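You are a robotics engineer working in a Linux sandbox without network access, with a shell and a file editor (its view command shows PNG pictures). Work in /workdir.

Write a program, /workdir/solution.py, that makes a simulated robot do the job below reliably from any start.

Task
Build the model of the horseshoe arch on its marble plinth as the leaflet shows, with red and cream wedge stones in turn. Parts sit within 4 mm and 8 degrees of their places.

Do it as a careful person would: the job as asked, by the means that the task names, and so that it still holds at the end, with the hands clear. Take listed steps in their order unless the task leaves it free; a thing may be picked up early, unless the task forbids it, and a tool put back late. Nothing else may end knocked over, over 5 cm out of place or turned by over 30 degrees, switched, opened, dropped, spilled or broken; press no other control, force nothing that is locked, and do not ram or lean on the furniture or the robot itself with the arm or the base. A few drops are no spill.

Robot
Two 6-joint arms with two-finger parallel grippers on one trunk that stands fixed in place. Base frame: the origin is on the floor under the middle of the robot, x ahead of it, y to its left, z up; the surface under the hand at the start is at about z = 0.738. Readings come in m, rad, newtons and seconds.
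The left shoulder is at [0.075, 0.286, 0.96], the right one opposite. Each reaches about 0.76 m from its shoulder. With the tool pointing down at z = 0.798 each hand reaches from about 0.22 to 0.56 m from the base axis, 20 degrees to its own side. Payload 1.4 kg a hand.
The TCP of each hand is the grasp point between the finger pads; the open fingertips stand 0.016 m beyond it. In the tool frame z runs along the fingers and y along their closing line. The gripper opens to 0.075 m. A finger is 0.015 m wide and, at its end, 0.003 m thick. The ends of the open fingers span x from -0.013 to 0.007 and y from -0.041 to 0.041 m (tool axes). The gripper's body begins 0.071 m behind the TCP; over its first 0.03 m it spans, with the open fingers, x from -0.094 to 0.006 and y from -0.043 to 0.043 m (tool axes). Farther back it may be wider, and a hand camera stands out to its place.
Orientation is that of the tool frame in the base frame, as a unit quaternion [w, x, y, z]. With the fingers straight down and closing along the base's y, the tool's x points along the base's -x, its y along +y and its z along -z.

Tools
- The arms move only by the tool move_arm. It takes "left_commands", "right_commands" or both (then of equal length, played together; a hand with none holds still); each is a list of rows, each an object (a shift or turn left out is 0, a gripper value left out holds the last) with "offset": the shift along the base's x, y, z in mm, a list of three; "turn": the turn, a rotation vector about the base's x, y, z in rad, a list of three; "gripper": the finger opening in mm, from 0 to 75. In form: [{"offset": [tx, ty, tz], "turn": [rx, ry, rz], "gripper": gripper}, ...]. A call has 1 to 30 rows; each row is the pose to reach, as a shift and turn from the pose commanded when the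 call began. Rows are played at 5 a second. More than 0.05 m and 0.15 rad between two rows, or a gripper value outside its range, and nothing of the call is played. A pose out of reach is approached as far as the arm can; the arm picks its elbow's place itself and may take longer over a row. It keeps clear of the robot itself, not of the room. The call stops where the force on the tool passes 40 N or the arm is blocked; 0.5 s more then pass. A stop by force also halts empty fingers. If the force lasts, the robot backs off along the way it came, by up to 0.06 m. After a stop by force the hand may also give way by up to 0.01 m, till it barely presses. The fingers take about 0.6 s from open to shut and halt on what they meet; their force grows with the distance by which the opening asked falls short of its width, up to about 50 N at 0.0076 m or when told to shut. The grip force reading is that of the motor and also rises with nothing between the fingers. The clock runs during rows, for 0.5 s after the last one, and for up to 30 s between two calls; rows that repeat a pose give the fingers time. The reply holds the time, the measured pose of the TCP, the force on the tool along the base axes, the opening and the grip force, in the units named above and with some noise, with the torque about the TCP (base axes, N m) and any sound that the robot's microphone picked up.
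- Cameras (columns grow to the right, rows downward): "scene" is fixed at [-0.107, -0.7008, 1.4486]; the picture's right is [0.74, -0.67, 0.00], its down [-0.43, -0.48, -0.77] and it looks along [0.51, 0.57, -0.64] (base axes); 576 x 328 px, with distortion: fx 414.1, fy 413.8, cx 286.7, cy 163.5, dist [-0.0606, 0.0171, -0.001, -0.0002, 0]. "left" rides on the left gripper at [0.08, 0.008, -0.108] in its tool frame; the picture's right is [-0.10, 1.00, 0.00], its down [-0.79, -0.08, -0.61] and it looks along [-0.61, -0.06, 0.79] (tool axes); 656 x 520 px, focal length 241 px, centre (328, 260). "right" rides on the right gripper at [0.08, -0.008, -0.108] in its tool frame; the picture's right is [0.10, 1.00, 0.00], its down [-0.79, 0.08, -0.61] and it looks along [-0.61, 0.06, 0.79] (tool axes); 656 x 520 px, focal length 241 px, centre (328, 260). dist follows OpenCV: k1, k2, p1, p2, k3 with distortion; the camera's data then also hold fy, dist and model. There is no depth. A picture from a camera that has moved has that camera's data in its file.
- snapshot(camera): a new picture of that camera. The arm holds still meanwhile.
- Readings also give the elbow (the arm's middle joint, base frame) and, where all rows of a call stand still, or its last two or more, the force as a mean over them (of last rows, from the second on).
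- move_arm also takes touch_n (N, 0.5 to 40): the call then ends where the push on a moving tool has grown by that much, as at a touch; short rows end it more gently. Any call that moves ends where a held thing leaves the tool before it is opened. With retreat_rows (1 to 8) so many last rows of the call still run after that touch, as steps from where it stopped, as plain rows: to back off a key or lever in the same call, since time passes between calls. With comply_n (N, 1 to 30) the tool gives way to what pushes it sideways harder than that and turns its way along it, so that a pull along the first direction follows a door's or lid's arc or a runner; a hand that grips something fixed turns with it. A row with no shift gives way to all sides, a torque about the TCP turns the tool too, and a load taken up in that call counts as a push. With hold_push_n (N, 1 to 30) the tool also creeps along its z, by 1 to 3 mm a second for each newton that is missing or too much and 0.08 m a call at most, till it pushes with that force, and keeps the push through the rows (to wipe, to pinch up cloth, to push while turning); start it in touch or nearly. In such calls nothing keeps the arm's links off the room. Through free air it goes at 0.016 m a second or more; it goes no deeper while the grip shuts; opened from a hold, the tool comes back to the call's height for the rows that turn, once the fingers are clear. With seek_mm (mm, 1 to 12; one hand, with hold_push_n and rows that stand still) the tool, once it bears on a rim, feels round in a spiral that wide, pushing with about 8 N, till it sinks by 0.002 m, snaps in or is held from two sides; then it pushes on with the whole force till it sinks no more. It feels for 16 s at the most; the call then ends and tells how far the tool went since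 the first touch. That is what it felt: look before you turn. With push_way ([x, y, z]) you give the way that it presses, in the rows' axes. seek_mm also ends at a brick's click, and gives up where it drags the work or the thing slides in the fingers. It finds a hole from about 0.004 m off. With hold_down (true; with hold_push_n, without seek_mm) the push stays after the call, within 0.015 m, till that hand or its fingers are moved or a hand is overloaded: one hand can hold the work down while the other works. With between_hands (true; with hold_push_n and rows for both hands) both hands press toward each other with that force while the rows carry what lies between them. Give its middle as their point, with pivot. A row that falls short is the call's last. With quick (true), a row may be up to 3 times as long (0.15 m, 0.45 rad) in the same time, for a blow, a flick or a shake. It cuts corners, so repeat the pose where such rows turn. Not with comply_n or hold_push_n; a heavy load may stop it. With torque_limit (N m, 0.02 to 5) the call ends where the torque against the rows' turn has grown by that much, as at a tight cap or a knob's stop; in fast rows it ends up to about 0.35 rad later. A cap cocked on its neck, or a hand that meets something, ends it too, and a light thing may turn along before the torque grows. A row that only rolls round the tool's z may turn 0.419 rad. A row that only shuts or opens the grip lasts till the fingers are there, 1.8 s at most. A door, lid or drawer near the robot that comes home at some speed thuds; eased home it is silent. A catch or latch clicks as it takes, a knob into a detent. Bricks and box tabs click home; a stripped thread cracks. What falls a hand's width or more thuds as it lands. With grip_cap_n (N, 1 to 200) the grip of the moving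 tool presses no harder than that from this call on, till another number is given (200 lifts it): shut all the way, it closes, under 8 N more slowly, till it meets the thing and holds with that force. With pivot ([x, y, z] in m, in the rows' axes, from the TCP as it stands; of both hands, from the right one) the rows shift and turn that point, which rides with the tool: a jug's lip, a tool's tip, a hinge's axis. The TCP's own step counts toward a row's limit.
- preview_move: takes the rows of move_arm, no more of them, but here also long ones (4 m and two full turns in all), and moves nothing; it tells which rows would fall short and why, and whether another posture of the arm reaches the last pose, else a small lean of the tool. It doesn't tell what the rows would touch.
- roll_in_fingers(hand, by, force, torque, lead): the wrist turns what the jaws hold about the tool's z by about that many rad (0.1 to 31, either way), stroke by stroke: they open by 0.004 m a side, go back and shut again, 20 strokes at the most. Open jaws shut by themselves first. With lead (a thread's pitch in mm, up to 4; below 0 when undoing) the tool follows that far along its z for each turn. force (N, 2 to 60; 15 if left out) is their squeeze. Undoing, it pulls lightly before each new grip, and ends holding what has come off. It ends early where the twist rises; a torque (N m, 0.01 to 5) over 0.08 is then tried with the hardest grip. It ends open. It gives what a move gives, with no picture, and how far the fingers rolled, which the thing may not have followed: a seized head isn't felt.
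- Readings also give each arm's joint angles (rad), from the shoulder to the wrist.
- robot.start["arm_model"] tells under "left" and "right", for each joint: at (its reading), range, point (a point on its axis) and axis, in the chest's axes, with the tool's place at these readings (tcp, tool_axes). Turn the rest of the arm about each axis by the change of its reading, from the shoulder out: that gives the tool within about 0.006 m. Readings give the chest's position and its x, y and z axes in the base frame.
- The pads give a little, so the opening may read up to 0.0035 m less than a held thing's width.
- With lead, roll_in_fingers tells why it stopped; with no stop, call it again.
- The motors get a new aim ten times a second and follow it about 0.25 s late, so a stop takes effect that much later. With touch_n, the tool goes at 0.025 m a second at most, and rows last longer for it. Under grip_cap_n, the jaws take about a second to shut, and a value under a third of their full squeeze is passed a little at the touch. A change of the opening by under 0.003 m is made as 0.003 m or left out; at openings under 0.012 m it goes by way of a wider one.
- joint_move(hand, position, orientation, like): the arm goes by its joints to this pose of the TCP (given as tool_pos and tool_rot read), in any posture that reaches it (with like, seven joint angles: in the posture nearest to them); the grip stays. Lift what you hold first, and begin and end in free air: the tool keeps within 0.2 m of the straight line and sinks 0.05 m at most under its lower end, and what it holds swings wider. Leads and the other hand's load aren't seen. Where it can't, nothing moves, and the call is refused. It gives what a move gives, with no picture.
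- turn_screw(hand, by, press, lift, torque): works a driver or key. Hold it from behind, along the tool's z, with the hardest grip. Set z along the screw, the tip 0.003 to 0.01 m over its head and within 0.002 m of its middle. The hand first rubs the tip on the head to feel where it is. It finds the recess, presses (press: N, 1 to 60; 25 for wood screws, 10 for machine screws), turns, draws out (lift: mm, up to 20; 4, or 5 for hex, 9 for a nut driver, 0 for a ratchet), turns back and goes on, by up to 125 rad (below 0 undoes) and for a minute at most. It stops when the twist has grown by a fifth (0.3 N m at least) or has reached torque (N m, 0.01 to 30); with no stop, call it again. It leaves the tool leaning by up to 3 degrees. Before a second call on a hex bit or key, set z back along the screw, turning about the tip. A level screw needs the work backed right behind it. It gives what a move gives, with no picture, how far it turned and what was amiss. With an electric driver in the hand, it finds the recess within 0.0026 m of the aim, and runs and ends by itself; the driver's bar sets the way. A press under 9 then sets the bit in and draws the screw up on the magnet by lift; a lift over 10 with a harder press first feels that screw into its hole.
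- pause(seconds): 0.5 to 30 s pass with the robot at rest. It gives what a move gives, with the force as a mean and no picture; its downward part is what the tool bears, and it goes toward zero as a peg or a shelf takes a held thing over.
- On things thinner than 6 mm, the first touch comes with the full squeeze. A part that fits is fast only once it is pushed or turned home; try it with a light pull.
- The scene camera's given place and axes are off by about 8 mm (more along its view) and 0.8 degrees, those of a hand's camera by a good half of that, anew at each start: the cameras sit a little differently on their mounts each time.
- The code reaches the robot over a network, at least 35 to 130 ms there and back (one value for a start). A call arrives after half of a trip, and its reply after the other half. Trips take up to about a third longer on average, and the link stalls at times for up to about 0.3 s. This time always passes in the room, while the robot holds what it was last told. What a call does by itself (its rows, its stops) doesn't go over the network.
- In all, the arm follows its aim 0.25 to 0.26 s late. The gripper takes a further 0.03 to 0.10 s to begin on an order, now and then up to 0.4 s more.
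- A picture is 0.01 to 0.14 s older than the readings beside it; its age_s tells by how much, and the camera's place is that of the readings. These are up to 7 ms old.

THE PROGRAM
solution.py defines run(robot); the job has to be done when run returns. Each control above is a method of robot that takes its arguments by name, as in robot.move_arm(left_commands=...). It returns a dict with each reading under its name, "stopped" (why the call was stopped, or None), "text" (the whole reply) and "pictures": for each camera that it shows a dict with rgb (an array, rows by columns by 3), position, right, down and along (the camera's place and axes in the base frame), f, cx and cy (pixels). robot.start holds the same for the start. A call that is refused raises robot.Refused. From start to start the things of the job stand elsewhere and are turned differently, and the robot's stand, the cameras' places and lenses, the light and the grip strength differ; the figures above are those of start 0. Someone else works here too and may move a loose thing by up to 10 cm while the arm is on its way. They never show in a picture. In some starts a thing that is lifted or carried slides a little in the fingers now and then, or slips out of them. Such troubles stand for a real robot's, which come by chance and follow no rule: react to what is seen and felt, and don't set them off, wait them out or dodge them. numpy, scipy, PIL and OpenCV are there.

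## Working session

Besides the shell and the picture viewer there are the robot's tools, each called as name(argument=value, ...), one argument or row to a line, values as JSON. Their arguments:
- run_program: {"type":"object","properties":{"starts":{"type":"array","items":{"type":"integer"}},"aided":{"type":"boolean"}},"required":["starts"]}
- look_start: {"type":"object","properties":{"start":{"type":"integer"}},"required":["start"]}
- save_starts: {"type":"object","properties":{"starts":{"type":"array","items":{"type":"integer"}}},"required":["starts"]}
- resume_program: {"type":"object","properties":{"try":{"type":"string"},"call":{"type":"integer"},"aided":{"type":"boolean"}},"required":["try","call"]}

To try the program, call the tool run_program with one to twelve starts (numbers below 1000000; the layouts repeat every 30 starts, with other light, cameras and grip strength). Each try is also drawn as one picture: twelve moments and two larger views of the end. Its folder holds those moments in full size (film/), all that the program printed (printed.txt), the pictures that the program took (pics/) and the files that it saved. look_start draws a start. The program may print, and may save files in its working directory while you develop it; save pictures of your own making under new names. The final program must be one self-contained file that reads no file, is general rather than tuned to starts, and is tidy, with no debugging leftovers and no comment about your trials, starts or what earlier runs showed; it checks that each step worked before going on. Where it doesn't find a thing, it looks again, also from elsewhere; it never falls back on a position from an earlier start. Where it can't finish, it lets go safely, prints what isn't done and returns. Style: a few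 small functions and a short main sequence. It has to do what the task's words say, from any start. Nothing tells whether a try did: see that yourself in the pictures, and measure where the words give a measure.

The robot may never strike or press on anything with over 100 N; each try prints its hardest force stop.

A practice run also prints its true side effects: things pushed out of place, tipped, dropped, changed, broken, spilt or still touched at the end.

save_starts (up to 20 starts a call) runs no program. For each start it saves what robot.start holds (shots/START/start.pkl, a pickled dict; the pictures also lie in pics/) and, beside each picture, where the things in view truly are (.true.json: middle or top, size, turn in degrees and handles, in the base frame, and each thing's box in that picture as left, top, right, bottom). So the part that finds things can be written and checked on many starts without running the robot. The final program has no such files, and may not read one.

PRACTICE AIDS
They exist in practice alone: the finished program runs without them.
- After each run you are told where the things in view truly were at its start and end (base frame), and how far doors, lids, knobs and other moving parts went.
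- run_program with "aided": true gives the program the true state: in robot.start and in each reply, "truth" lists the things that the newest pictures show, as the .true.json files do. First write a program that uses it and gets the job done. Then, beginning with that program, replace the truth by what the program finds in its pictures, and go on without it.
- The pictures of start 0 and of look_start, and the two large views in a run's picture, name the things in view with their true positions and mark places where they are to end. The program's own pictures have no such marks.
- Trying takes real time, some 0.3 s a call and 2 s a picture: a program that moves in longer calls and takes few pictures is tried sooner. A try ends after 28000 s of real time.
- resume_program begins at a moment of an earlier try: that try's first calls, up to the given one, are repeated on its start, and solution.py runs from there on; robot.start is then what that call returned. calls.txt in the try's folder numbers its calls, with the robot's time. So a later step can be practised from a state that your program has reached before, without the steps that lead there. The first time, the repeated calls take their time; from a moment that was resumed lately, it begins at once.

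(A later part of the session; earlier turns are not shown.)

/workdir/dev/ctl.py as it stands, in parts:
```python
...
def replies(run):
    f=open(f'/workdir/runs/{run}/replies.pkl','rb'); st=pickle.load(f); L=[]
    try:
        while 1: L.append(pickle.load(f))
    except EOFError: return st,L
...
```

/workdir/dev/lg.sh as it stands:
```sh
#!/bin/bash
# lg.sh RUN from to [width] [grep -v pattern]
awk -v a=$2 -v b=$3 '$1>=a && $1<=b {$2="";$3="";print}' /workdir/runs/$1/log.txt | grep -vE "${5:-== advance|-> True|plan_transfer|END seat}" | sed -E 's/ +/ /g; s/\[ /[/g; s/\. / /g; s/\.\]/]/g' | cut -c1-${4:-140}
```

```bash
cd /workdir/dev; ./lg.sh 024_start100 150 170 170; echo; ./lg.sh 024_start92 540 604 200; echo;  ./lg.sh 024_start94 356 377 170
```

```text
150 pic48 r off [-0.7 0.6 -1.2] [-1 -1 2] w37.7 n18 mar 0.59/0.8 foo 0.68/0.9 sha 0.69/1.0 load [0.1 0.2 -0.1 -5.3 20.4 -2.1]
150 advance_to right [-1 -0 130] [0 0 1000] 0.0035
152 pic49 r off [0.5 0.2 3.3] [1 -5 -1] w37.7 n18 mar 0.57/0.7 foo 0.71/0.9 sha 0.70/1.0 load [0.2 0.2 -0.2 -5.4 21.7 -2 ]
152 advance_to right [0 0 20] [0 0 1000] 0.004
160 pic50 r off [-0.1 -0 1.8] [1 -1 -1] w37.7 n18 mar 0.43/0.8 foo 0.57/1.0 sha 0.77/0.8 load [0.2 0.2 -0.3 -5.5 22.9 -2.2]
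165 pic51 r off [-0.4 -0.6 -4.5] [-4 3 2] w52.0 n18 mar 0.58/0.7 foo 0.68/0.7 sha 0.70/1.0
165 inspect []
165 arch
165 -> [[St(foot [740 343 738]) St(foot [512 131 760])] [172]]
165 pick St(foot [740 343 738]) 172 left tilt 48 grip [0 0 9.8] w38 cost 5.5 q [-1 80 37 13 101 12]
168 pic52 l off [-12.4 -5.1 -6.4] [-1 8 -4] w52.7 n18 foo 0.82/1.0 tym 0.39/0.3
170 !! SETBACK the hand does not get to its place
170 PRINT Setback: the hand does not get to its place
170 -> [[] []]
170 free foot[740 343]
170 make_room foot[740 343]
170 blockers [left right] foot[740 343]
170 -> [tympanum[616 396]]
170 set_aside tympanum[616 396] 3
170 -> [[] []]
170 make_room tympanum[616 396] 2
170 blockers [left right] tympanum[616 396]
170 -> []
170 -> False
170 -> False
170 -> False
170 drag foot[740 343]
170 PRINT Not in place: column foot, column shaft, column shaft, column capital, column capital, springer block, springer block, tympanum panel, red wedge stone, red wedg

541 pic183 l off [0 1.4 5.7] [-3 -6 6] w43.6 n17 mar 0.58/0.2 red 0.68/1.0 sha 0.67/0.3
544 pic184 l off [0.6 1.1 0.7] [0 -1 1] w43.6 n17 mar 0.57/0.2 red 0.76/1.0 foo 0.51/0.3
547 pic185 l off [0 0.7 -3.8] [5 -0 2] w29.7 n17 mar 0.59/0.2 red 0.81/0.8 sha 0.76/0.2 load [0.2 -0 -0 0.3 -3.5 -0.1]
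547 -> [[St(red [516 352 786]) St(red [528 94 962])] [780]]
547 place St(red [528 94 962]) 780 left tilt 50 grip [0.7 -0 4.6] w30 cost 4.0 q [36 42 57 63 138 65]
549 pic186 l off [1.9 1.8 1.2] [0 -10 9] w29.7 n17 red 0.58/0.7 cre 0.02/0.3 load [0.3 -0 -0 0.1 2.1 1.4]
551 pic187 l off [8.4 8 14 ] [11 -53 26] w29.7 n17 red 0.34/1.0 cre 0.03/0.3 LOW red[540 107] load [0.3 -0 -0 0.1 2.1 1.4]
553 !! SETBACK the red wedge stone slid in the fingers
553 PRINT Setback: the red wedge stone slid in the fingers
553 set_aside red[536 105]
553 -> [[St(red [536 105 994]) St(red [518 351 751])] [780]]
553 place St(red [518 351 751]) 780 left tilt 10 grip [-0.7 0 4.4] w30 cost 3.1 q [-7 55 74 46 100 53]
555 pic188 l off [-0 1.8 2.3] [6 -6 2] w29.7 n17 red 0.78/0.8 load [0.2 0 0 0.9 -0.5 2.1]
560 pic189 l off [-1.8 0.5 -5.7] [-0 13 3] w43.6 n17 red 0.73/1.0
560 inspect [tympanum[490 66] red[432 22] red[548 111] cream[439 28] cream[541 105]]
560 look_at [490 66 929] None [339 265 1008]
562 pic190 l off [2.6 2.6 -0.5] [2 9 9] w43.6 n17 mar 1.04/0.2 cre 0.08/0.6 tym 1.03/1.0 LOW cream[541 105]
562 look_at [550 114 930] None [339 265 1008]
564 pic191 l off [2.4 -1.4 -0.6] [3 -6 -0] w43.6 n17 mar 0.80/0.3 cre 0.72/1.0 tym 1.02/1.0
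564 arch s8[0.9,-1.5,0.5]0m102 s9[0.5,-1.1,0.8]1m89 s10[-9.4,-2.6,0.7]4m87 s11[0.4,-0.6,0.3]1m94 s12[-6.7,-2.5,-0.5]3m71
564 push_home red[554 118]
564 -> False
564 set_aside cream[545 111]
564 -> [[St(cream [545 111 942]) St(cream [434 231 751])] [523]]
564 pick St(cream [545 111 942]) 523 left tilt 41 grip [5 -0 11] w30 cost 6.0 q [30 48 46 68 129 59]
566 pic192 l off [-0.5 1.2 -0.2] [0 -1 1] w43.6 n17 cre 0.47/0.7 tym 0.61/0.5
569 pic193 l off [-0.7 -0.5 -3.4] [0 9 -1] w43.6 n17 cre 0.08/0.4 tym 0.69/0.6
571 pic194 l off [-0.2 0.1 -1 ] [2 5 3] w43.6 n17 cre 0.04/0.4 tym 0.70/0.5
575 pic195 l off [0.4 0.1 2.6] [-0 -5 4] w29.7 n17 cre 0.32/0.8 red 0.03/0.4 LOW cream[555 118] load [0 -0 0 -0 0 0]
575 -> [[St(cream [555 118 968]) St(cream [434 231 751])] [780]]
575 place St(cream [434 231 751]) 780 left tilt 22 grip [-4.1 0 10.4] w30 cost 3.2 q [12 33 117 11 96 12]
577 pic196 l off [3.6 -0.3 2.8] [5 -4 1] w29.7 n17 mar 0.57/0.3 cre 0.93/0.8 red 0.77/1.0 load [1 -0.2 2.1 -14.4 -13.2 11.3]
582 pic197 l off [-1.8 0.7 -3.7] [3 6 4] w43.6 n17 mar 0.56/0.3 cre 0.93/1.0 red 0.79/1.0
582 inspect [tympanum[488 66] red[431 22] red[554 117] cream[438 27]]
582 look_at [478 58 926] None [339 264 1008]
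584 pic198 l off [0.1 -0.9 -2.9] [5 1 6] w43.6 n17 mar 0.81/0.3 tym 1.11/1.0 cre 0.96/0.7 LOW red[554 117]
584 arch s8[0.9,-1.2,0.4]0m112 s9[0.4,-1.,,0.5]0m91 s10[-13.5,-1.6,-0.1]5m65 s11[0.3,-0.8,0.2]0m96
584 set_aside cream[438 27]
584 -> [[St(cream [438 27 943]) St(cream [554 -189 751])] [786]]
584 pick St(cream [438 27 943]) 786 right tilt 24 grip [0 0 4] w30 cost 2.1 q [42 37 63 55 92 5]
587 pic199 r off [-2.2 2.3 2.2] [3 2 2] w43.6 n17 mar 0.87/0.3 cre 0.88/1.0 red 0.81/0.6
590 pic200 r off [0.2 -0.4 -2 ] [-3 1 -1] w43.6 n17 mar 0.92/0.3 cre 0.92/1.0 red 0.71/0.7
594 pic201 r off [1 -0.6 -3.9] [-7 7 0] w29.7 n17 mar 0.92/0.3 cre 0.90/0.8 red 0.69/0.8 load [-1.3 -0.1 -2.4 0.6 -30.4 -1.1]
594 -> [[St(cream [429 18 961]) St(cream [554 -189 751])] [1561]]
594 place St(cream [554 -189 751]) 1561 right tilt 42 grip [-0.9 -0.1 3.1] w30 cost 3.2 q [16 42 110 -14 101 13]
596 pic202 r off [1.7 1.6 3.1] [4 -5 5] w29.7 n17 mar 0.38/0.1 cre 0.79/0.8 load [-1.5 -0.1 -2.5 0.7 -28.8 -3.1]
601 pic203 r off [-2.1 -0.4 -5 ] [0 10 -2] w43.6 n17 mar 0.38/0.1 cre 0.84/1.0
601 inspect [tympanum[489 65] red[431 21] red[558 119]]
601 look_at [493 68 920] None [339 264 1008]
604 pic204 l off [0.8 3.7 1.5] [2 -7 14] w43.6 n17 mar 1.00/0.2 tym 1.05/1.0 red 0.66/1.0
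604 arch s8[1.,-1.3,0.5]0m105 s9[0.6,-0.9,0.4]0m87 s10[-13.6,-1.4,-0.1]5m65
604 -> [[] []]
604 free red[558 119]
604 make_room red[558 119]
604 blockers [left right] red[558 119]
604 -> []
604 -> False
604 set_aside red[558 119]
604 -> [[] []]
604 -> False
604 -> False
604 PRINT Not in place: red wedge stone, cream wedge stone, cream wedge stone, red wedge stone, red wedge stone, cream wedge stone, cream wedge stone, red wedge stone

356 DEV DROP
358 forget tympanum[470 31]
358 !! SETBACK the tympanum panel slipped out of the fingers
358 PRINT Setback: the tympanum panel slipped out of the fingers
358 look_at [470 31 763]
360 pic117 l off [-0.2 -2 -2.3] [2 4 -9] w51.0 n17 mar 0.81/0.6 spr 0.79/0.8 cap 0.55/0.4
360 look_at [384 -382 763]
364 pic118 r off [-0.8 -2.3 0.5] [-3 -6 -8] w43.9 n17 mar 0.73/0.5 cre 0.80/1.0 red 0.67/1.0
364 look_at [384 378 763]
367 pic119 l off [-0.9 2.5 0.7] [8 -3 6] w51.0 n18 mar 0.79/0.5 cre 0.92/1.0 red 0.65/1.0
367 look_at [384 80 756]
369 pic120 l off [0.9 1 1.2] [-8 -2 2] w51.0 n18 mar 0.80/0.4 spr 0.80/0.4 cap 0.55/0.3
369 -> [[] []]
369 free tympanum[384 80]
369 make_room tympanum[384 80]
369 blockers [left right] tympanum[384 80]
369 -> []
369 -> False
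369 raise_panel tympanum[384 80]
371 !! SETBACK a pose was out of reach
371 PRINT Setback: a pose was out of reach
371 -> [[] []]
371 free tympanum[384 80]
371 make_room tympanum[384 80]
371 blockers [left right] tympanum[384 80]
371 -> []
371 -> False
371 raise_panel tympanum[384 80]
374 !! SETBACK a pose was out of reach
374 PRINT Setback: a pose was out of reach
374 -> [[] []]
374 free tympanum[384 80]
374 make_room tympanum[384 80]
374 blockers [left right] tympanum[384 80]
374 -> []
374 -> False
374 raise_panel tympanum[384 80]
377 !! SETBACK a pose was out of reach
377 PRINT Setback: a pose was out of reach
377 -> [[] []]
377 free tympanum[384 80]
377 make_room tympanum[384 80]
377 blockers [left right] tympanum[384 80]
377 -> []
377 -> False
377 raise_panel tympanum[384 80]
```

```bash
cd /workdir/dev; cat mont.py tt.py rp.py; ls ../runs/024_start98/film; python tt.py 024_start102 red 465 480 | tail -8;  python tt.py 024_start98 tymp 260 290 | tail -3
```

```text
"""mont.py RUN pics... [crop=x,y,w,h] [raw] [cols=n] [s=scale]-> tmp/m.png"""
import sys,cv2,numpy as np,glob
run=sys.argv[1]; a=sys.argv[2:]; o=dict(x.split('=') for x in a if '=' in x)
x,y,w,h=map(int,o.get('crop','228,160,200,200').split(',')); cols=int(o.get('cols',3)); s=float(o.get('s',2))
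ims=[]
for n in [int(v) for v in a if v.isdigit()]:
    if 'raw' in a:
        f=[f for f in sorted(glob.glob(f'/workdir/runs/{run}/pics/*.png')) if not f.split('/')[-1].startswith('000')][n-1]
        im=cv2.imread(f)[y:y+h,x:x+w]
    else: im=cv2.imread(f'/workdir/runs/{run}/ov/{n:03d}.jpg')[2*y:2*(y+h),2*x:2*(x+w)]
    im=cv2.resize(im,(int(w*s),int(h*s)),interpolation=cv2.INTER_CUBIC); cv2.putText(im,str(n),(3,14),0,.5,(255,255,0)); ims.append(im)
cols=min(cols,len(ims)); ims+=[0*ims[0]]*(-len(ims)%cols)
cv2.imwrite('/workdir/tmp/m.png',np.vstack([np.hstack(ims[i:i+cols]) for i in range(0,len(ims),cols)]))
"""tt.py RUN name from to: truth of things with that name when it changes"""
from ts import *
seen=[]
for n,O,T,P in track(sys.argv[1]):
    for t in T:
        if sys.argv[2] in t['name'] and all(norm(np.array(t['centre'])-s)>.003 for s in seen):
            seen.append(np.array(t['centre']))
            if int(sys.argv[3])<=n<=int(sys.argv[4]): print(n,t['centre'],'tilt',t['tilt'],'yaw',t['yaw'],'local',(apply(inv(P),t['centre'])*1e3).round())
"""rp.py RUN from to: per call: rows, commanded shift, reached shift, force, width"""
from ctl import *
import sys
run,a,b=sys.argv[1],int(sys.argv[2]),int(sys.argv[3])
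st,L=replies(run); last=st
np.set_printoptions(precision=0,suppress=True,linewidth=200)
for n,name,kw,r in L:
    if name!='move_arm': continue
    h='left' if 'left_commands' in kw else 'right'; rows=kw[h+'_commands']
    if a<=n<=b:
        I=lambda v:np.rint(v).astype(int)
        print(n,h[0],len(rows),'cmd',I(rows[-1]['offset']),'got',I((np.array(r[h+'_tool_pos'])-last[h+'_tool_pos'])*1e3),'at',I(np.array(r[h+'_tool_pos'])*1e3),'F',I(r[h+'_force']),'w%.1f'%(r[h+'_width']*1e3),(r['stopped'] or '')[:200],[l for l in r['text'].split('\n') if 'sound' in l or 'hear' in l] or '')
    last=r
00_0s.png
01_51s.png
02_103s.png
03_174s.png
04_276s.png
05_395s.png
06_624s.png
07_822s.png
08_1025s.png
09_1269s.png
10_1491s.png
11_1807s.png
475 [0.448, -0.028, 0.776] tilt 86 yaw 114.0 local [ 65. -42.  41.]
265 [0.349, 0.391, 0.823] tilt 0 yaw 67.0 local [-391. -251.   82.]
270 [0.39, 0.266, 0.775] tilt 67 yaw 52.0 local [-280. -181.   34.]
```

```bash
cd /workdir/dev; ./lg.sh 024_start98 266 315 100 | grep -E "pic|look_at" | head -12; ./lg.sh 024_start102 465 480 100 | grep -E "pic|look_at"; ./lg.sh 024_start103 585 620 100 | grep -E "pic|look_at" | head -20;  ./lg.sh 024_start97 266 296 120
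```

```text
268 look_at [362 336 763]
270 pic89 l off [-0.9 0 1 ] [10 -8 2] w51.0 n18 mar 0.76/0.4 spr 0.63/1.0 red 0.65/0.7
270 look_at [359 -429 763]
274 pic90 r off [-0.2 -1.4 1.2] [-9 -4 -8] w43.9 n18 mar 0.58/0.4 cre 0.69/1.0 cre 0.80/1.0
274 look_at [359 331 763]
277 pic91 l off [-1.7 1.4 -0.2] [5 6 15] w51.0 n17 mar 0.76/0.6 red 0.35/0.5 red 0.78/0.9 LOW red[44
277 look_at [639 -449 763]
280 pic92 r off [-2.1 -2.3 1.6] [0 1 -2] w43.9 n17 red 0.66/1.0
280 look_at [639 351 763]
283 pic93 l off [-1.7 1.7 1.5] [0 -1 3] w51.0 n17 mar 0.62/0.1 red 0.76/1.0
283 look_at [299 -49 763]
286 pic94 r off [0.4 -0.4 -0.1] [-1 2 -3] w43.9 n17 mar 0.90/0.4 spr 0.75/1.0 cap 0.66/0.5
467 look_at [390 -1 763]
469 pic155 r off [-0.1 3.9 2.5] [9 -12 9] w43.7 n17 mar 0.76/0.6 cre 0.90/0.8 red 0.67/0.4
469 look_at [342 -348 763]
471 pic156 r off [2.2 0.2 -0.9] [4 -2 7] w43.7 n17 mar 0.77/0.6 red 0.71/1.0 cre 0.85/1.0
471 look_at [342 412 763]
475 pic157 l off [-2.6 0.8 1.1] [8 1 6] w0.0 n17 mar 0.64/0.4 red 0.89/0.2 spr 0.66/0.5
475 look_at [622 -368 763]
478 pic158 r off [-0.3 -2.8 1.5] [-2 -4 -5] w43.7 n17 mar 0.58/0.1
478 look_at [622 432 763]
587 look_at [483 131 763]
589 pic195 l off [-0.3 1 0.4] [-6 -3 6] w44.4 n18 mar 0.82/0.6 cre 0.60/0.7 red 0.61/0.6
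589 look_at [468 149 751]
591 pic196 l off [-0.6 0.9 3.2] [3 -10 -4] w44.4 n18 mar 0.85/0.5 cre 0.55/1.0 red 0.76/1.0
591 look_at [468 149 751]
595 pic197 r off [0.2 -2.4 1 ] [-4 3 1] w43.6 n18 mar 0.78/0.3 cre 0.87/0.6 red 0.84/0.5
595 pick St(cream [468 149 751]) 173 left tilt 38 grip [0 0 13] w30 cost 3.6 q [1 48 110 12 53 108]
598 pic198 l off [2.1 1.6 1.7] [8 -5 3] w44.4 n18 mar 0.59/0.3 cre 0.86/1.0 sha 0.82/0.3
601 pic199 l off [-1.1 -0.6 -0.9] [7 1 -4] w44.4 n18 mar 0.51/0.2 cre 0.76/1.0 foo 0.87/0.3
604 pic200 l off [-0.7 -0.9 -2.5] [4 2 -1] w29.5 n18 mar 0.60/0.3 cre 0.89/0.8 sha 0.92/0.3 load [-0
607 pic201 l off [1.3 1.8 5.5] [-10 -11 -2] w29.5 n18 cre 0.80/0.8 red 0.69/0.7 load [-0.1 0.2 -0.8 
609 pic202 l off [-0.7 -0.7 1.5] [-0 -2 -1] w29.5 n18 mar 0.82/0.0 cre 0.77/0.5 red 0.76/0.7 load [-
611 pic203 l off [0.3 -0.9 -3.2] [-1 5 0] w29.5 n18 cre 0.79/0.5 red 0.73/0.7 load [-0.1 0.2 -0.9 8.
613 pic204 l off [0 -1.7 -1.4] [-1 3 1] w29.5 n18 mar 0.94/0.0 cre 0.82/0.4 red 0.73/0.6 load [-0.1 
618 pic205 l off [-1.5 -2.3 1.5] [3 2 -5] w43.6 n18 cre 0.76/0.7 red 0.79/0.7
618 look_at [495 -64 943] [left] [247 -70 1008]
620 pic206 l off [0.6 0.5 2.1] [-5 1 -4] w43.6 n18 mar 1.03/0.2 cre 0.55/0.8 red 0.93/0.8
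620 look_at [366 -447 763]
266 DEV DROP
268 forget tympanum[476 25]
270 !! SETBACK the tympanum panel slipped out of the fingers
270 PRINT Setback: the tympanum panel slipped out of the fingers
270 inspect [springer[468 -41] springer[482 94]]
270 look_at [475 26 888] None [226 52 1008]
272 pic90 l off [0.6 -0.3 -2.2] [-3 4 4] w51.0 n17 mar 0.76/0.4 spr 0.40/1.0 cap 0.60/0.6 LOW springer[468 -41]
272 look_at [475 27 888] None [226 52 1008]
274 pic91 l off [-1.6 -2.2 -0.8] [3 -1 -2] w51.0 n17 mar 0.80/0.3 spr 0.43/1.0 spr 0.39/1.0 LOW springer[482 94]
274 look_at [475 26 888] None [226 52 1008]
276 pic92 l off [-0.4 0.1 -1.2] [4 1 -1] w51.0 n17 mar 0.92/0.5 spr 0.50/1.0 spr 0.52/1.0
276 look_at [475 27 888] None [226 52 1008]
280 pic93 r off [-0.3 -2.9 0.6] [1 4 -5] w43.9 n17 mar 0.90/0.4 spr 0.75/1.0 cap 0.66/0.5 LOW springer[482 94]
280 forget springer[482 94]
280 !! SETBACK the springer block is not on its seat
280 PRINT Setback: the springer block is not on its seat
280 look_at [476 25 763]
282 pic94 r off [-0.2 -0.4 1.5] [3 -2 -2] w43.9 n16 mar 0.77/0.5 spr 0.70/0.9 cap 0.65/0.5
282 look_at [482 94 763]
285 pic95 l off [-0.3 1.5 1.2] [-0 4 4] w51.0 n16 mar 0.61/0.6 cap 0.38/1.0 sha 0.60/0.5 LOW springer[468 -40] capital[4
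285 inspect [springer[482 94]]
285 look_at [482 94 888] None [226 52 1008]
287 pic96 l off [0.6 1.7 0.9] [2 5 -3] w51.0 n17 mar 0.66/0.5 spr 0.43/1.0 spr 0.39/1.0 LOW springer[468 -41]
287 look_at [482 94 888] None [226 52 1008]
289 pic97 l off [0.6 1.5 -0.3] [-4 3 -4] w51.0 n17 mar 0.69/0.5 spr 0.44/1.0 spr 0.42/1.0 LOW springer[468 -40]
289 look_at [482 94 888] None [226 52 1008]
291 pic98 l off [-0.7 -2.3 -2 ] [6 3 -3] w51.0 n17 mar 0.93/0.5 spr 0.46/1.0 spr 0.49/1.0
291 look_at [482 94 888] None [226 52 1008]
294 pic99 r off [-0.2 -1.4 1.2] [4 -1 -1] w43.9 n17 mar 0.95/0.4 spr 0.70/1.0 cap 0.72/0.5 LOW springer[482 94]
294 forget springer[482 94]
294 !! SETBACK the springer block is not on its seat
294 PRINT Setback: the springer block is not on its seat
294 look_at [482 94 763]
296 pic100 r off [0.2 -1.1 1.5] [4 -5 -3] w43.9 n16 mar 0.71/0.6 spr 0.63/1.0 cap 0.70/0.5 LOW capital[482 98]
296 look_at [345 -353 763]
```

```bash
cd /workdir/dev; cat > m2.py <<'E'
"""m2.py RUN:pic[:x,y,w,h] ... -> tmp/m.png (overlays, each 520 wide)"""
import sys,cv2,numpy as np
ims=[]
for a in sys.argv[1:]:
    p=a.split(':'); x,y,w,h=map(int,(p[2] if len(p)>2 else '128,30,400,320').split(','))
    im=cv2.imread(f'/workdir/runs/{p[0]}/ov/{int(p[1]):03d}.jpg')[2*y:2*(y+h),2*x:2*(x+w)]
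    im=cv2.resize(im,(520,416),interpolation=cv2.INTER_AREA); cv2.putText(im,a,(3,14),0,.5,(255,255,0)); ims.append(im)
c=min(len(ims),3 if len(ims)!=4 else 2); ims+=[0*ims[0]]*(-len(ims)%c)
cv2.imwrite('/workdir/tmp/m.png',np.vstack([np.hstack(ims[i:i+c]) for i in range(0,len(ims),c)]))
E
python m2.py 024_start98:91 024_start102:155 024_start103:212 024_start97:90; python tt.py 024_start103 cream 360 700;
```

```text
365 [0.497, -0.325, 0.781] tilt 80 yaw -105.0 local [250.  -1.  48.]
370 [0.688, -0.137, 0.752] tilt 0 yaw 175.0 local [ 62. 190.  19.]
423 [0.469, -0.25, 0.783] tilt 80 yaw -61.0 local [175. -29.  50.]
426 [0.499, -0.001, 0.959] tilt 60 yaw 90.0 local [-74.   1. 226.]
428 [0.498, -0.002, 0.944] tilt 60 yaw 90.0 local [-73.   0. 211.]
430 [0.498, -0.01, 0.938] tilt 60 yaw 90.0 local [-65.   0. 205.]
584 [0.489, 0.142, 0.782] tilt 80 yaw -78.0 local [-217.   -9.   49.]
589 [0.474, 0.141, 0.745] tilt 80 yaw -79.0 local [-216.  -24.   12.]
604 [0.474, 0.14, 0.784] tilt 80 yaw -78.0 local [-215.  -24.   51.]
607 [0.499, -0.044, 1.019] tilt 21 yaw 89.0 local [-31.   1. 286.]
609 [0.498, -0.049, 0.983] tilt 20 yaw 89.0 local [-26.   0. 250.]
611 [0.498, -0.05, 0.978] tilt 20 yaw 90.0 local [-25.   0. 245.]
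613 [0.497, -0.051, 0.971] tilt 20 yaw 90.0 local [-24.  -1. 238.]
```

View /workdir/tmp/m.png

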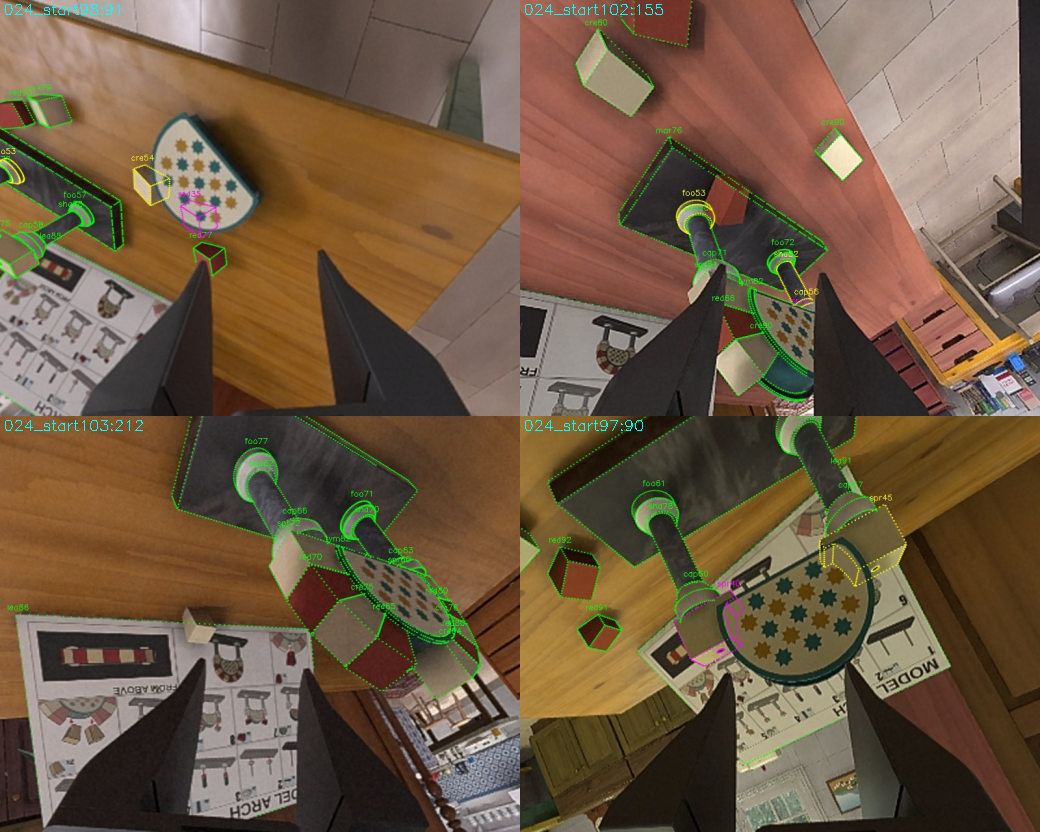

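```bash
cd /workdir/dev; export OMP_NUM_THREADS=1; cat shifts.py; cat ts.py; python tt.py 024_start96 shaft 128 330; python tt.py 024_start93 cream 550 620; ls *.py
```

```text
import json,glob,numpy as np,os
from numpy.linalg import norm
def things(s):
    out=[]
    for f in glob.glob(f'/workdir/shots/{s}/**/*.true.json',recursive=True):
        T=json.load(open(f)); T=T['things'] if isinstance(T,dict) else T
        for t in T:
            if 'centre' in t and all(norm(np.array(t['centre'])-o['centre'])>.003 for o in out): out.append(t)
    return out
if __name__=='__main__':
  for s in sorted(int(x) for x in os.listdir('/workdir/shots')):
    T=things(s); p=[t for t in T if 'marble' in t['name']]
    if not p: print(s,'no plinth'); continue
    p=p[0]; yaw=(p['yaw']%180)-90
    d=sorted([(min(norm(np.array(t['centre'][:2])-(.06,y)) for y in(.3,-.3)),t['name'][:10]) for t in T if 'marble' not in t['name'] and 'leaf' not in t['name']])[::-1]
    if abs(yaw)>12 or d[0][0]>.68: print(s,len(T),np.round(p['centre'][:2],3),'yaw',yaw,*[f'{n}{x:.3f}' for x,n in d[:3]])
"""ts.py RUN [from to]: true offsets of parts from their seats, printed when they change"""
from ctl import *
SE=[s for st in building_steps() for s in st]
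MID=[apply(s.local,s.kind.shape.middle) for s in SE]
MID[8]=np.array([0,0,.1843])
def offsets(T,P):
    out={}
    for t in T:
        c=apply(inv(P),t['centre'])
        for i,s in enumerate(SE):
            if t['name']==s.kind.name and norm(c-MID[i])<.015: out[i]=(c-MID[i])*1e3,t['tilt']-abs(np.degrees(np.arccos(s.local[2,2]))),(t['yaw']-np.degrees(np.arctan2(P[1,0],P[0,0]))+90)%180-90
    return out
def track(run):
    st,L=replies(run); P=None
    for n,name,kw,r in [(0,'snapshot',0,st)]+L:
        T=r.get('truth') or []; T=T['things'] if isinstance(T,dict) else T
        for t in T:
            if t['name'].startswith('marble'): P=pose(np.array(t['centre'])-.08*Z,np.radians(t['yaw']-180*(t['yaw']>0))*Z)
        if name=='snapshot' and P is not None: yield n,offsets(T,P),T,P
if __name__=='__main__':
    a,b=map(int,sys.argv[2:4]) if len(sys.argv)>2 else (0,9999); last={}
    for n,O,T,P in track(sys.argv[1]):
        ch=[i for i in O if i>=6 and (i not in last or norm(O[i][0]-last[i][0])>1.6 or abs(O[i][2]-last[i][2])>1.5)]
        for i in ch: last[i]=O[i]
        if ch and a<=n<=b: print(f'@{n}',*[f"s{i}({O[i][0][0]:.0f},{O[i][0][1]:.0f},{O[i][0][2]:.0f})t{O[i][1]:.0f}y{O[i][2]:.0f}".replace('-0','0').replace('t0','').replace('y0','') for i in sorted(ch)],end=' ')
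    print()
130 [0.678, -0.266, 0.804] tilt 0 yaw 134.0 local [209. 239.  69.]
135 [0.655, -0.042, 0.747] tilt 90 yaw 7.0 local [ -8. 177.  12.]
231 [0.641, -0.044, 0.747] tilt 90 yaw -175.0 local [ -4. 164.  12.]
244 [0.635, -0.045, 0.747] tilt 90 yaw -172.0 local [ -1. 158.  12.]
257 [0.631, -0.045, 0.746] tilt 90 yaw -172.0 local [ -1. 154.  11.]
272 [0.623, -0.046, 0.747] tilt 90 yaw -172.0 local [  2. 147.  12.]
285 [0.617, -0.047, 0.746] tilt 90 yaw -172.0 local [  4. 141.  11.]
298 [0.609, -0.048, 0.747] tilt 90 yaw 10.0 local [  6. 133.  12.]
309 [0.607, -0.047, 0.78] tilt 90 yaw 11.0 local [  5. 131.  45.]
311 [0.466, 0.268, 0.813] tilt 1 yaw -97.0 local [-280.  -63.   78.]
316 [0.466, 0.27, 0.77] tilt 0 yaw -97.0 local [-282.  -63.   35.]
324 [0.465, 0.27, 0.808] tilt 0 yaw -97.0 local [-282.  -64.   73.]
326 [0.466, -0.092, 0.947] tilt 0 yaw -139.0 local [ 74.  -0. 212.]
328 [0.467, -0.091, 0.934] tilt 0 yaw -139.0 local [ 73.   1. 199.]
330 [0.467, -0.091, 0.92] tilt 0 yaw -139.0 local [ 73.   1. 185.]
550 [0.449, 0.036, 0.793] tilt 80 yaw -65.0 local [  64. -126.   48.]
607 [0.495, 0.004, 0.765] tilt 180 yaw 121.0 local [102. -85.  20.]
607 [0.568, 0.092, 0.982] tilt 20 yaw 98.0 local [ 25.  -1. 237.]
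618 [0.492, 0.003, 0.78] tilt 180 yaw 121.0 local [103. -88.  35.]
620 [0.547, 0.479, 0.807] tilt 180 yaw -151.0 local [-361.   33.   62.]
ba.py
base.py
build.py
cams.py
cams2.py
cams3.py
cams4.py
cams5.py
cams6.py
cols.py
ctl.py
ctl2.py
dith.py
dry.py
e1.py
e30.py
e31.py
ed.py
fing.py
fing2.py
fitcams.py
fold.py
geo.py
hook.py
hooks.py
kin.py
kin2.py
low.py
low2.py
m2.py
mont.py
oor.py
res.py
res2.py
rp.py
rs.py
sc.py
shifts.py
shr.py
slips.py
sol.py
st.py
t1.py
t17.py
t2.py
t3.py
t63.py
t69.py
t71.py
t77.py
t81.py
t83.py
tb.py
tin.py
tin2.py
tl.py
tmap.py
tmem.py
tp.py
tp2.py
tplan.py
tr.py
tr2.py
ts.py
tt.py
txt.py
```

```bash
cd /workdir/dev; sed -n 1,175p src/30_belief.py
```

```text
# ---------------------------------------------------------------- what is known, and how well

class Belief:
    """One Gaussian over the errors of everything that is estimated, in slots of six."""

    def __init__(self, slots=56):
        self.mean, self.cov = np.zeros(6 * slots), np.zeros((6 * slots, 6 * slots))
        self.free = list(np.arange(6 * slots).reshape(-1, 6))

    def claim(self, sigma=0):
        slot = self.free.pop(0)
        self.reset(slot, sigma)
        return slot

    def release(self, slot):
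        self.reset(slot, 0)
        self.free.append(slot)

    def reset(self, slot, sigma):
        self.mean[slot] = self.cov[slot] = self.cov[:, slot] = 0
        self.loosen(slot, sigma)

    def loosen(self, slot, sigma):
        """Adds doubt, given in mm and mrad."""
        self.cov[slot, slot] += (np.asarray(sigma) * 1e-3) ** 2

    def root(self):
        """A matrix that turns unit noise into errors with this covariance."""
        used = np.flatnonzero(self.cov.diagonal())
        values, vectors = np.linalg.eigh(self.cov[np.ix_(used, used)])
        root = np.zeros((len(self.mean), len(used)))
        root[used] = vectors * np.sqrt(values.clip(min=0))
        return root


class Frame:
    """An estimated pose that rides on a parent; with no parent it stands in the world."""

    def __init__(self, belief, local, sigma, parent=None):
        self.belief, self.slot = belief, belief.claim()
        self.attach(parent, local, sigma)

    def attach(self, parent, local, sigma, hinge=None):
        """The errors count along and about the axes of the hinge, a pose in the parent's frame."""
        self.parent, self.hinge = parent, pose(local[:3, 3]) if hinge is None else hinge
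        self.local = inv(self.hinge) @ local
        self.belief.reset(self.slot, sigma)

    def relative(self):
        return self.hinge @ pose(*self.belief.mean[self.slot].reshape(2, 3)) @ self.local

    def pose(self):
        return self.parent.pose() @ self.relative() if self.parent else self.relative()

    def motion(self):
        """The world twist (shift, turn) of this frame for each number in the belief."""
        hinge = self.parent.pose() @ self.hinge if self.parent else self.hinge
        J = self.parent.motion() if self.parent else np.zeros((6, len(self.belief.mean)))
        J[:3, self.slot[:3]] = J[3:, self.slot[3:]] = hinge[:3, :3]
        J[:3, self.slot[3:]] = np.cross(hinge[:3, 3], hinge[:3, :3].T).T
        return J


class Thing(Frame):
    def __init__(self, belief, kind, local, sigma, parent=None):
        super().__init__(belief, local, sigma, parent)
        self.kind = kind
        self.seat, self.astray = None, False  # astray: found to be off its seat
        self.picks = self.pushes = 0
        self.match, self.share = None, 0  # how well and how much of it the last picture showed
        self.judged_from = np.inf  # the distance from which its kind was last told
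        self.seen_from = []

    def middle(self):
        return apply(self.pose(), self.kind.shape.middle)

    def shows(self):
        return self.share > 0.3 and (self.match or 0) > GOOD_MATCH

    def amiss(self):
        return self.share > 0.5 and (self.match or 0) < FAIR_MATCH

    def in_place(self):
        """Whether it is near enough to its seat; the depth, which pictures tell worst, counts least.

        A stone that a push can still set right is held to a stricter measure.
        """
        shift = apply(self.relative() - self.seat.local, self.kind.shape.middle) * (1, 0.4, 0.9)
        angle = self.kind.offset(self.relative(), self.seat.local)[1]
        limit = (2.2, 2.8, 3.1)[self.pushes] if self.stands_out() else 2.9
        return norm(shift) < limit * MM and angle < (0.09 if self.kind is SPRINGER else 0.12)

    def stands_out(self):
        """Whether it is a low stone that a push toward the panel would bring nearer to its seat."""
        return self.seat.low and self.pushes < 3 and 1.5 * MM < (inv(self.seat.local) @ self.relative())[2, 3] < 0.012

    def confirmed(self):
        return bool(self.seat) or any(norm(eye - self.seen_from[0]) > 0.04 for eye in self.seen_from)


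def camera_pose(picture):
    axes = np.column_stack([picture[axis] for axis in ("right", "down", "along")])
    return pose(picture["position"], Rotation.from_matrix(axes).as_rotvec())


def tool_pose(reply, hand):
    turn = Rotation.from_quat(np.roll(reply[hand + "_tool_rot"], -1))
    return pose(reply[hand + "_tool_pos"], turn.as_rotvec())


class ArmModel:
    """Where an arm and its camera truly are, given the readings."""

    def __init__(self, belief, hand, start):
        self.belief, self.hand, self.side = belief, hand, SIDES[hand]
        self.socket = pose((0.06, 0.3 * self.side, 0.96))
        self.base = Frame(belief, self.socket, (4, 4, 10, 10, 10, 10))
        self.offsets, self.slack = belief.claim(25), belief.claim()
        self.mount = inv(tool_pose(start, hand)) @ camera_pose(start["pictures"][hand])
        self.camera = Frame(belief, self.mount, (3.5, 3.5, 3.5, 5, 5, 5), self)
        self.outline = Thing(belief, OPEN_HAND, np.eye(4), (0.1, 0.1, 0.1, 1, 1, 1), self)
        self.width = start[hand + "_width"]
        self.read(tool_pose(start, hand))
        self.pictured_at, self.cache = self.q, (None, None)

    def read(self, tool):
        self.q = solve_joints(self.side, inv(self.socket) @ tool)

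    def note_picture(self, picture):
        """Takes the posture from a picture; the play and the small errors are new each time."""
        self.read(camera_pose(picture) @ inv(self.mount))
        self.belief.reset(self.slack, (2, 1, 1, 1.3, 1.3, 1.5))
        travel, strain = np.sqrt(norm(self.q - self.pictured_at)), abs(stretch(self.q) - stretch(self.pictured_at))
        self.belief.loosen(self.offsets, 0.4 * travel)
        self.belief.loosen(self.base.slot, 0.15 * travel + 8 * strain)
        self.pictured_at = self.q

    def rough(self):
        """Whether no picture has told the arm's errors yet."""
        J = self.camera.motion()[3:5]
        return np.trace(J @ self.belief.cov @ J.T) > 0.02 ** 2

    def links(self, q):
        bent = q + sag(self.side, q.reshape(-1, 6)[-1]) + self.belief.mean[self.offsets]
        return self.base.pose() @ link_poses(self.side, bent)

    def links_now(self):
        key = self.q.tobytes() + self.belief.mean.tobytes()
        if key != self.cache[0]:
            self.cache = key, self.links(self.q + self.belief.mean[self.slack])
        return self.cache[1]

    def pose(self):
        return self.links_now()[-1]

    def motion(self):
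        J, links = self.base.motion(), self.links_now()[:6]
        axes = np.einsum("ijk,ik->ij", links[:, :3, :3], joint_axes(self.side)[:6])
        J[:, self.offsets] = J[:, self.slack] = np.c_[np.cross(links[:, :3, 3], axes), axes].T
        return J

    def joints_for(self, T):
        """The readings at which the tool truly has the poses T, the sag left aside."""
        return solve_joints(self.side, inv(self.base.pose()) @ T) - self.belief.mean[self.offsets]

    def blinds(self):
        """The shapes of the hand, with their poses, that block its own camera's view."""
        return [(PALM, self.pose())] + [
            (shape, self.pose() @ pose(s * self.width / 2 * Y)) for s, shape in FINGERS.items()]


# ---------------------------------------------------------------- pictures

CHANNELS = np.float32([[0.3, 0.59, 0.11], [0.8, -0.8, 0], [0.4, 0.4, -0.8]])
```

```bash
cd /workdir/dev; export OMP_NUM_THREADS=1; python shifts.py; cat tp2.py | head -60; ./lg.sh 024_start96 215 244 120 | tail -22; python rp.py 024_start96 231 243
```

```text
2 16 [0.524 0.047] yaw -35.0 column cap0.651 column cap0.581 column sha0.578
6 16 [ 0.479 -0.019] yaw -10.0 springer b0.694 column sha0.620 column cap0.602
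8 16 [ 0.498 -0.05 ] yaw -14.0 column sha0.568 column foo0.566 column cap0.527
10 16 [0.537 0.043] yaw -8.0 column foo0.695 column sha0.606 tympanum p0.577
11 16 [0.435 0.118] yaw 31.0 column sha0.603 springer b0.583 red wedge 0.477
14 16 [ 0.429 -0.009] yaw -40.0 springer b0.634 tympanum p0.625 red wedge 0.601
21 16 [ 0.519 -0.347] yaw -11.0 springer b0.724 column cap0.685 red wedge 0.587
28 16 [ 0.633 -0.024] yaw -7.0 column cap0.855 column foo0.826 column sha0.775
29 16 [0.483 0.071] yaw 5.0 springer b0.684 column foo0.621 column foo0.603
32 16 [0.524 0.047] yaw -35.0 column cap0.651 column cap0.581 column sha0.578
36 16 [ 0.479 -0.019] yaw -10.0 springer b0.694 column sha0.620 column cap0.602
38 16 [ 0.498 -0.049] yaw -14.0 column sha0.569 column foo0.566 column cap0.527
40 16 [0.537 0.043] yaw -8.0 column foo0.695 column sha0.606 tympanum p0.577
41 16 [0.435 0.118] yaw 31.0 column sha0.603 springer b0.583 red wedge 0.477
44 16 [ 0.429 -0.009] yaw -40.0 springer b0.634 tympanum p0.625 red wedge 0.601
58 16 [ 0.483 -0.019] yaw -7.0 column cap0.705 column foo0.676 column sha0.636
59 16 [0.483 0.071] yaw 5.0 springer b0.684 column foo0.621 column foo0.603
62 16 [0.524 0.047] yaw -35.0 column cap0.651 column cap0.581 column sha0.578
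65 16 [ 0.584 -0.007] yaw 5.0 column cap0.734 column foo0.719 column foo0.677
66 16 [ 0.479 -0.019] yaw -10.0 springer b0.694 column sha0.620 column cap0.602
68 16 [ 0.498 -0.049] yaw -14.0 column sha0.569 column foo0.566 column cap0.527
70 16 [0.537 0.043] yaw -8.0 column foo0.695 column sha0.606 tympanum p0.577
71 16 [0.435 0.118] yaw 31.0 column sha0.603 springer b0.583 red wedge 0.477
74 16 [ 0.499 -0.003] yaw -40.0 springer b0.704 tympanum p0.695 red wedge 0.666
88 16 [ 0.483 -0.019] yaw -7.0 column cap0.705 column foo0.676 column sha0.636
89 16 [0.483 0.071] yaw 5.0 springer b0.684 column foo0.621 column foo0.603
"""per-picture detection rates against the replay's final world"""
from tp import *
from collections import defaultdict
M=defaultdict(list); R=defaultdict(lambda:[0,0,0,0]); FP=[]; crops=[]
for run in sys.argv[2:]:
    L=pickle.load(open(f'/workdir/runs/{run}/log.pkl','rb')); w=World()
    st=L[0].get('start') or pickle.load(open(f"/workdir/shots/{run.split('start')[1]}/start.pkl",'rb'))
    arms={h:ArmModel(w.belief,h,st) for h in SIDES}
    order=[5,4,3,2,1,0,6,7,8,14,13,12,11,10,9,15,16,17] if run[:3]=='010' else range(len(L))
    if run=='010_start37': order=[9,10,11,12,13,14,15,16,17,6,5,4,3,2,1,0,7,8]
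    for i in order: w.observe(arms[L[i]['hand']],L[i]['pic'],True)
    for i in list(order)[:30]:
        l=L[i]; arms[l['hand']].note_picture(l['pic']); v=View(l['pic'],arms[l['hand']]); w.align(v,w.things())
        for t in w.things():
            if t.match is not None and t.share>(.8 if t in w.parts else .3) and (t not in w.parts or v.within_range(t.middle(),.85) and t.confirmed()): M[t.kind.name].append(t.match)
        f=Finder(v,w.things())
        for c,p in f.blobs(w.cells):
            r=f.part(c,p,False)
            if r[3]>.7: FP.append(r[0])
        f=Finder(v,[w.plinth,w.leaflet]); B=list(f.blobs(w.cells))
        for t in w.parts:
            if t.match is None or t.share<.95 or not v.within_range(t.middle(),.85) or not t.confirmed(): continue
            rs=[f.part(c,p,False) for c,p in B if norm(np.cross(p-t.middle(),unit(p-v.eye)))<t.kind.shape.radius and c==t.kind.colour]
            if not rs: k=1
            else:
                r=next((r for r in rs if r[0]>GOOD_MATCH),None)
                k=2 if r is None else 0 if r[1] is t.kind and min(norm(step_to(r[2]@s,t.pose())[1]) for s in t.kind.likes)<.2 else 3
            R[t.kind.name][k]+=1
            if k:
                u=v.project(t.middle()).astype(int); im=cv2.resize(np.pad(l['pic']['rgb'][...,::-1],((40,40),(40,40),(0,0)))[u[1]:u[1]+80,u[0]:u[0]+80],(160,160)); cv2.putText(im,f'{k} {t.match:.2f}'+(f' {r[1].name[:3]}{r[0]:.2f}' if k==3 else ''),(2,12),0,.45,(255,255,0)); crops.append(im)
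np.set_printoptions(precision=2)
for k in M: print(k,np.percentile(M[k],[0,2,10,50]),'ok,noseed,low,wrong',R[k])
print('FP',len(FP),np.sort(FP)[-8:])
crops=crops[:36]; crops+=[np.zeros((160,160,3),np.uint8)]*(-len(crops)%12)
if crops: cv2.imwrite(f'/workdir/tmp/{sys.argv[1]}.png',np.vstack([np.hstack(crops[i:i+12]) for i in range(0,len(crops),12)]))
225 pic75 r off [-0.8 0.3 -2.9] [-3 3 -1] w0.0 n18 mar 0.62/0.2 sha 0.61/1.0 cap 0.66/1.0
229 forget shaft[545 -80]
229 !! SETBACK the column shaft had to be dragged
229 PRINT Setback: the column shaft had to be dragged
229 look_at [545 -80 763]
231 pic76 r off [0.6 1.5 -2.3] [0 5 7] w0.0 n18 mar 0.72/0.8 foo 0.69/1.0 sha 0.70/0.9
231 look_at [618 -71 750]
234 pic77 l off [0.7 2.8 1.1] [1 -5 9] w37.2 n18 mar 0.79/0.6 sha 0.72/0.9 foo 0.76/0.8
234 -> [[] []]
234 free shaft[618 -71]
234 make_room shaft[618 -71]
234 blockers [left right] shaft[618 -71]
234 -> []
234 -> False
234 drag shaft[618 -71]
238 pic78 r off [0.5 0.5 1.4] [-5 -4 -3] w0.0 n18 mar 0.67/0.2 sha 0.63/1.0 cap 0.65/1.0
242 forget shaft[570 -96]
242 !! SETBACK the column shaft had to be dragged
242 PRINT Setback: the column shaft had to be dragged
242 look_at [570 -96 763]
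244 pic79 r off [-1.6 -0.9 -4.1] [-1 4 3] w0.0 n18 mar 0.74/0.8 foo 0.74/1.0 cre 0.98/0.3
244 look_at [612 -71 750]
232 r 15 cmd [-216 -388   51] got [-214 -391   52] at [ 251 -505 1025] F [2 0 1] w0.0  
233 l 17 cmd [ 351 -392  -78] got [ 349 -393  -76] at [531 120 952] F [-12   2  -4] w37.2  
235 l 17 cmd [-351  393   78] got [-349  391   77] at [ 181  510 1030] F [3 3 4] w37.2  
236 r 21 cmd [ 388  450 -213] got [ 384  450 -209] at [636 -55 816] F [-2 -1  0] w0.0  
237 r 19 cmd [  0   0 -30] got [  1   2 -32] at [637 -53 784] F [-1  0  1] w0.0  
239 r 5 cmd [  0   0 -10] got [-2  0 -8] at [636 -53 777] F [-3 -1  1] w0.0  
240 r 15 cmd [-52 -30 -26] got [-48 -27 -26] at [588 -80 751] F [ 1  0 -1] w0.0  
241 r 6 cmd [-14  -6   1] got [-11  -6   0] at [576 -86 751] F [ 4  2 -1] w0.0  
242 r 7 cmd [17  8 64] got [10  6 56] at [587 -80 807] F [-2 -1 -1] w0.0  
243 r 9 cmd [-114  -50  167] got [-114  -52  168] at [ 473 -132  975] F [-7 -3 -4] w0.0  
```

```bash
cd /workdir/dev; export OMP_NUM_THREADS=1; ./lg.sh 024_start93 590 612 120 | tail -22; python rp.py 024_start93 596 606; python - <<'E'
from ctl import *
st,L=replies('024_start94')
for n,name,kw,r in L:
    if n in (370,371): print(n,name,r['text'][:700]); print(r['left_joint angles'],r['right_joint angles'],list(kw)[0],len(list(kw.values())[0]))
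E
```

```text
595 blockers [left right] cream[507 3]
595 -> []
595 -> False
595 drag cream[507 3]
600 pic209 r off [-0.9 -0.5 -0.8] [-2 -1 -2] w0.0 n19 mar 0.62/0.5 cre 0.84/1.0 sha 0.83/1.0 LOW capital[557 193]
605 forget cream[454 17]
605 !! SETBACK the cream wedge stone had to be dragged
605 PRINT Setback: the cream wedge stone had to be dragged
605 look_at [454 17 763]
607 pic210 r off [-0.3 -0.3 -3.4] [-8 7 0] w0.0 n19 mar 0.85/0.5 red 0.90/0.3 spr 0.87/0.4
607 look_at [498 8 757]
610 pic211 l off [-0.4 2.9 1.3] [2 2 12] w43.7 n19 mar 0.85/0.5 red 0.87/0.9 tym 0.94/0.4
610 -> [[] []]
610 free cream[498 8]
610 make_room cream[498 8]
610 blockers [left right] cream[498 8]
610 -> []
610 -> False
610 set_aside cream[498 8]
610 -> [[St(cream [498 8 757]) St(cream [546 487 757])] [24]]
610 pick St(cream [498 8 757]) 24 left tilt 36 grip [0 0 4] w30 cost 1.7 q [30 50 89 11 73 -22]
612 pic212 l off [-0.6 2.6 2.9] [3 5 5] w43.7 n19 mar 0.61/0.3 cre 0.87/1.0 sha 0.78/1.0
596 l 17 cmd [-268  412   22] got [-268  412   22] at [ 201  502 1034] F [2 0 0] w43.7  
598 r 21 cmd [ 306  521 -193] got [ 306  520 -192] at [498  -2 847] F [-3 -3  0] w0.0  
599 r 19 cmd [  0   0 -30] got [ -1   2 -33] at [497   0 814] F [-1  0  0] w0.0  
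601 r 5 cmd [  0   0 -10] got [ 2  1 -5] at [498   1 809] F [0 1 1] w0.0  
602 r 15 cmd [-47  11 -17] got [-25  15   0] at [473  17 808] F [3 1 4] w0.0  
603 r 5 cmd [-9  5  0] got [-28   0 -17] at [445  17 792] F [-1 -1  1] w0.0  
604 r 6 cmd [ -9 -10   0] got [-14 -12  -7] at [431   5 784] F [2 2 0] w0.0  
605 r 7 cmd [12  9 56] got [12 11 56] at [442  16 841] F [ 2  2 -1] w0.0  
606 r 7 cmd [-92 -36 140] got [-90 -36 140] at [352 -20 981] F [ 0 -1 -1] w0.0  
370 move_arm time: 807.0
left_tool_pos: [0.314, 0.0388, 0.8353]
left_tool_rot: [0.266, 0.412, 0.733, 0.472]
left_force: [1.7, -6.1, -1.9]
left_moment: [0.0, 0.09, 0.06]
left_width: 0.0211
left_gripper_force: 0.0
left_joint angles: [1.197, 0.909, 0.0, 1.534, 1.061, 2.683, 0.401]
left_elbow: [0.1431, 0.0869, 1.1221]
right_tool_pos: [0.2018, -0.5101, 1.0251]
right_tool_rot: [0.104, 0.468, 0.876, -0.043]
right_force: [0.4, -1.5, 1.1]
right_moment: [-0.01, -0.04, 0.02]
right_width: 0.0439
right_gripper_force: 0.0
right_joint angles: [-0.991, -0.094, 0.0, 1.721, 1.292, 1.546, -0.007]
right_elbow: [0.057, -0.2962, 1.2229]
left joints allow a turn about the tool's z of: [0.524, -0.175]
chest position: [-0.0, -0.
[1.197, 0.909, 0.0, 1.534, 1.061, 2.683, 0.401] [-0.991, -0.094, 0.0, 1.721, 1.292, 1.546, -0.007] left_commands 13
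371 move_arm time: 808.6
left_tool_pos: [0.3129, 0.0396, 0.8088]
left_tool_rot: [0.265, 0.413, 0.732, 0.473]
left_force: [0.1, 2.5, 0.1]
left_moment: [0.01, 0.05, 0.01]
left_width: 0.0211
left_gripper_force: 0.1
left_joint angles: [1.201, 0.972, 0.0, 1.539, 0.998, 2.684, 0.403]
left_elbow: [0.1458, 0.0779, 1.1091]
left hand out of reach, approached as far as the arm can: row 5 (row 5: the arm would meet the robot's body; short by 0.004 m and 0.0 rad)
right_tool_pos: [0.2018, -0.5101, 1.0251]
right_tool_rot: [0.104, 0.468, 0.876, -0.043]
right_force: [1.1, -0.6, 0.1]
right_moment: [-0.02, 0.0, 0.05]
right_width: 0.0439
right_gripper_force: 0.0
right_joint angles: [-0.991, -0.094, 0.0, 1.721, 1.292, 1.546,
[1.201, 0.972, 0.0, 1.539, 0.998, 2.684, 0.403] [-0.991, -0.094, 0.0, 1.721, 1.292, 1.546, -0.007] left_commands 20
```

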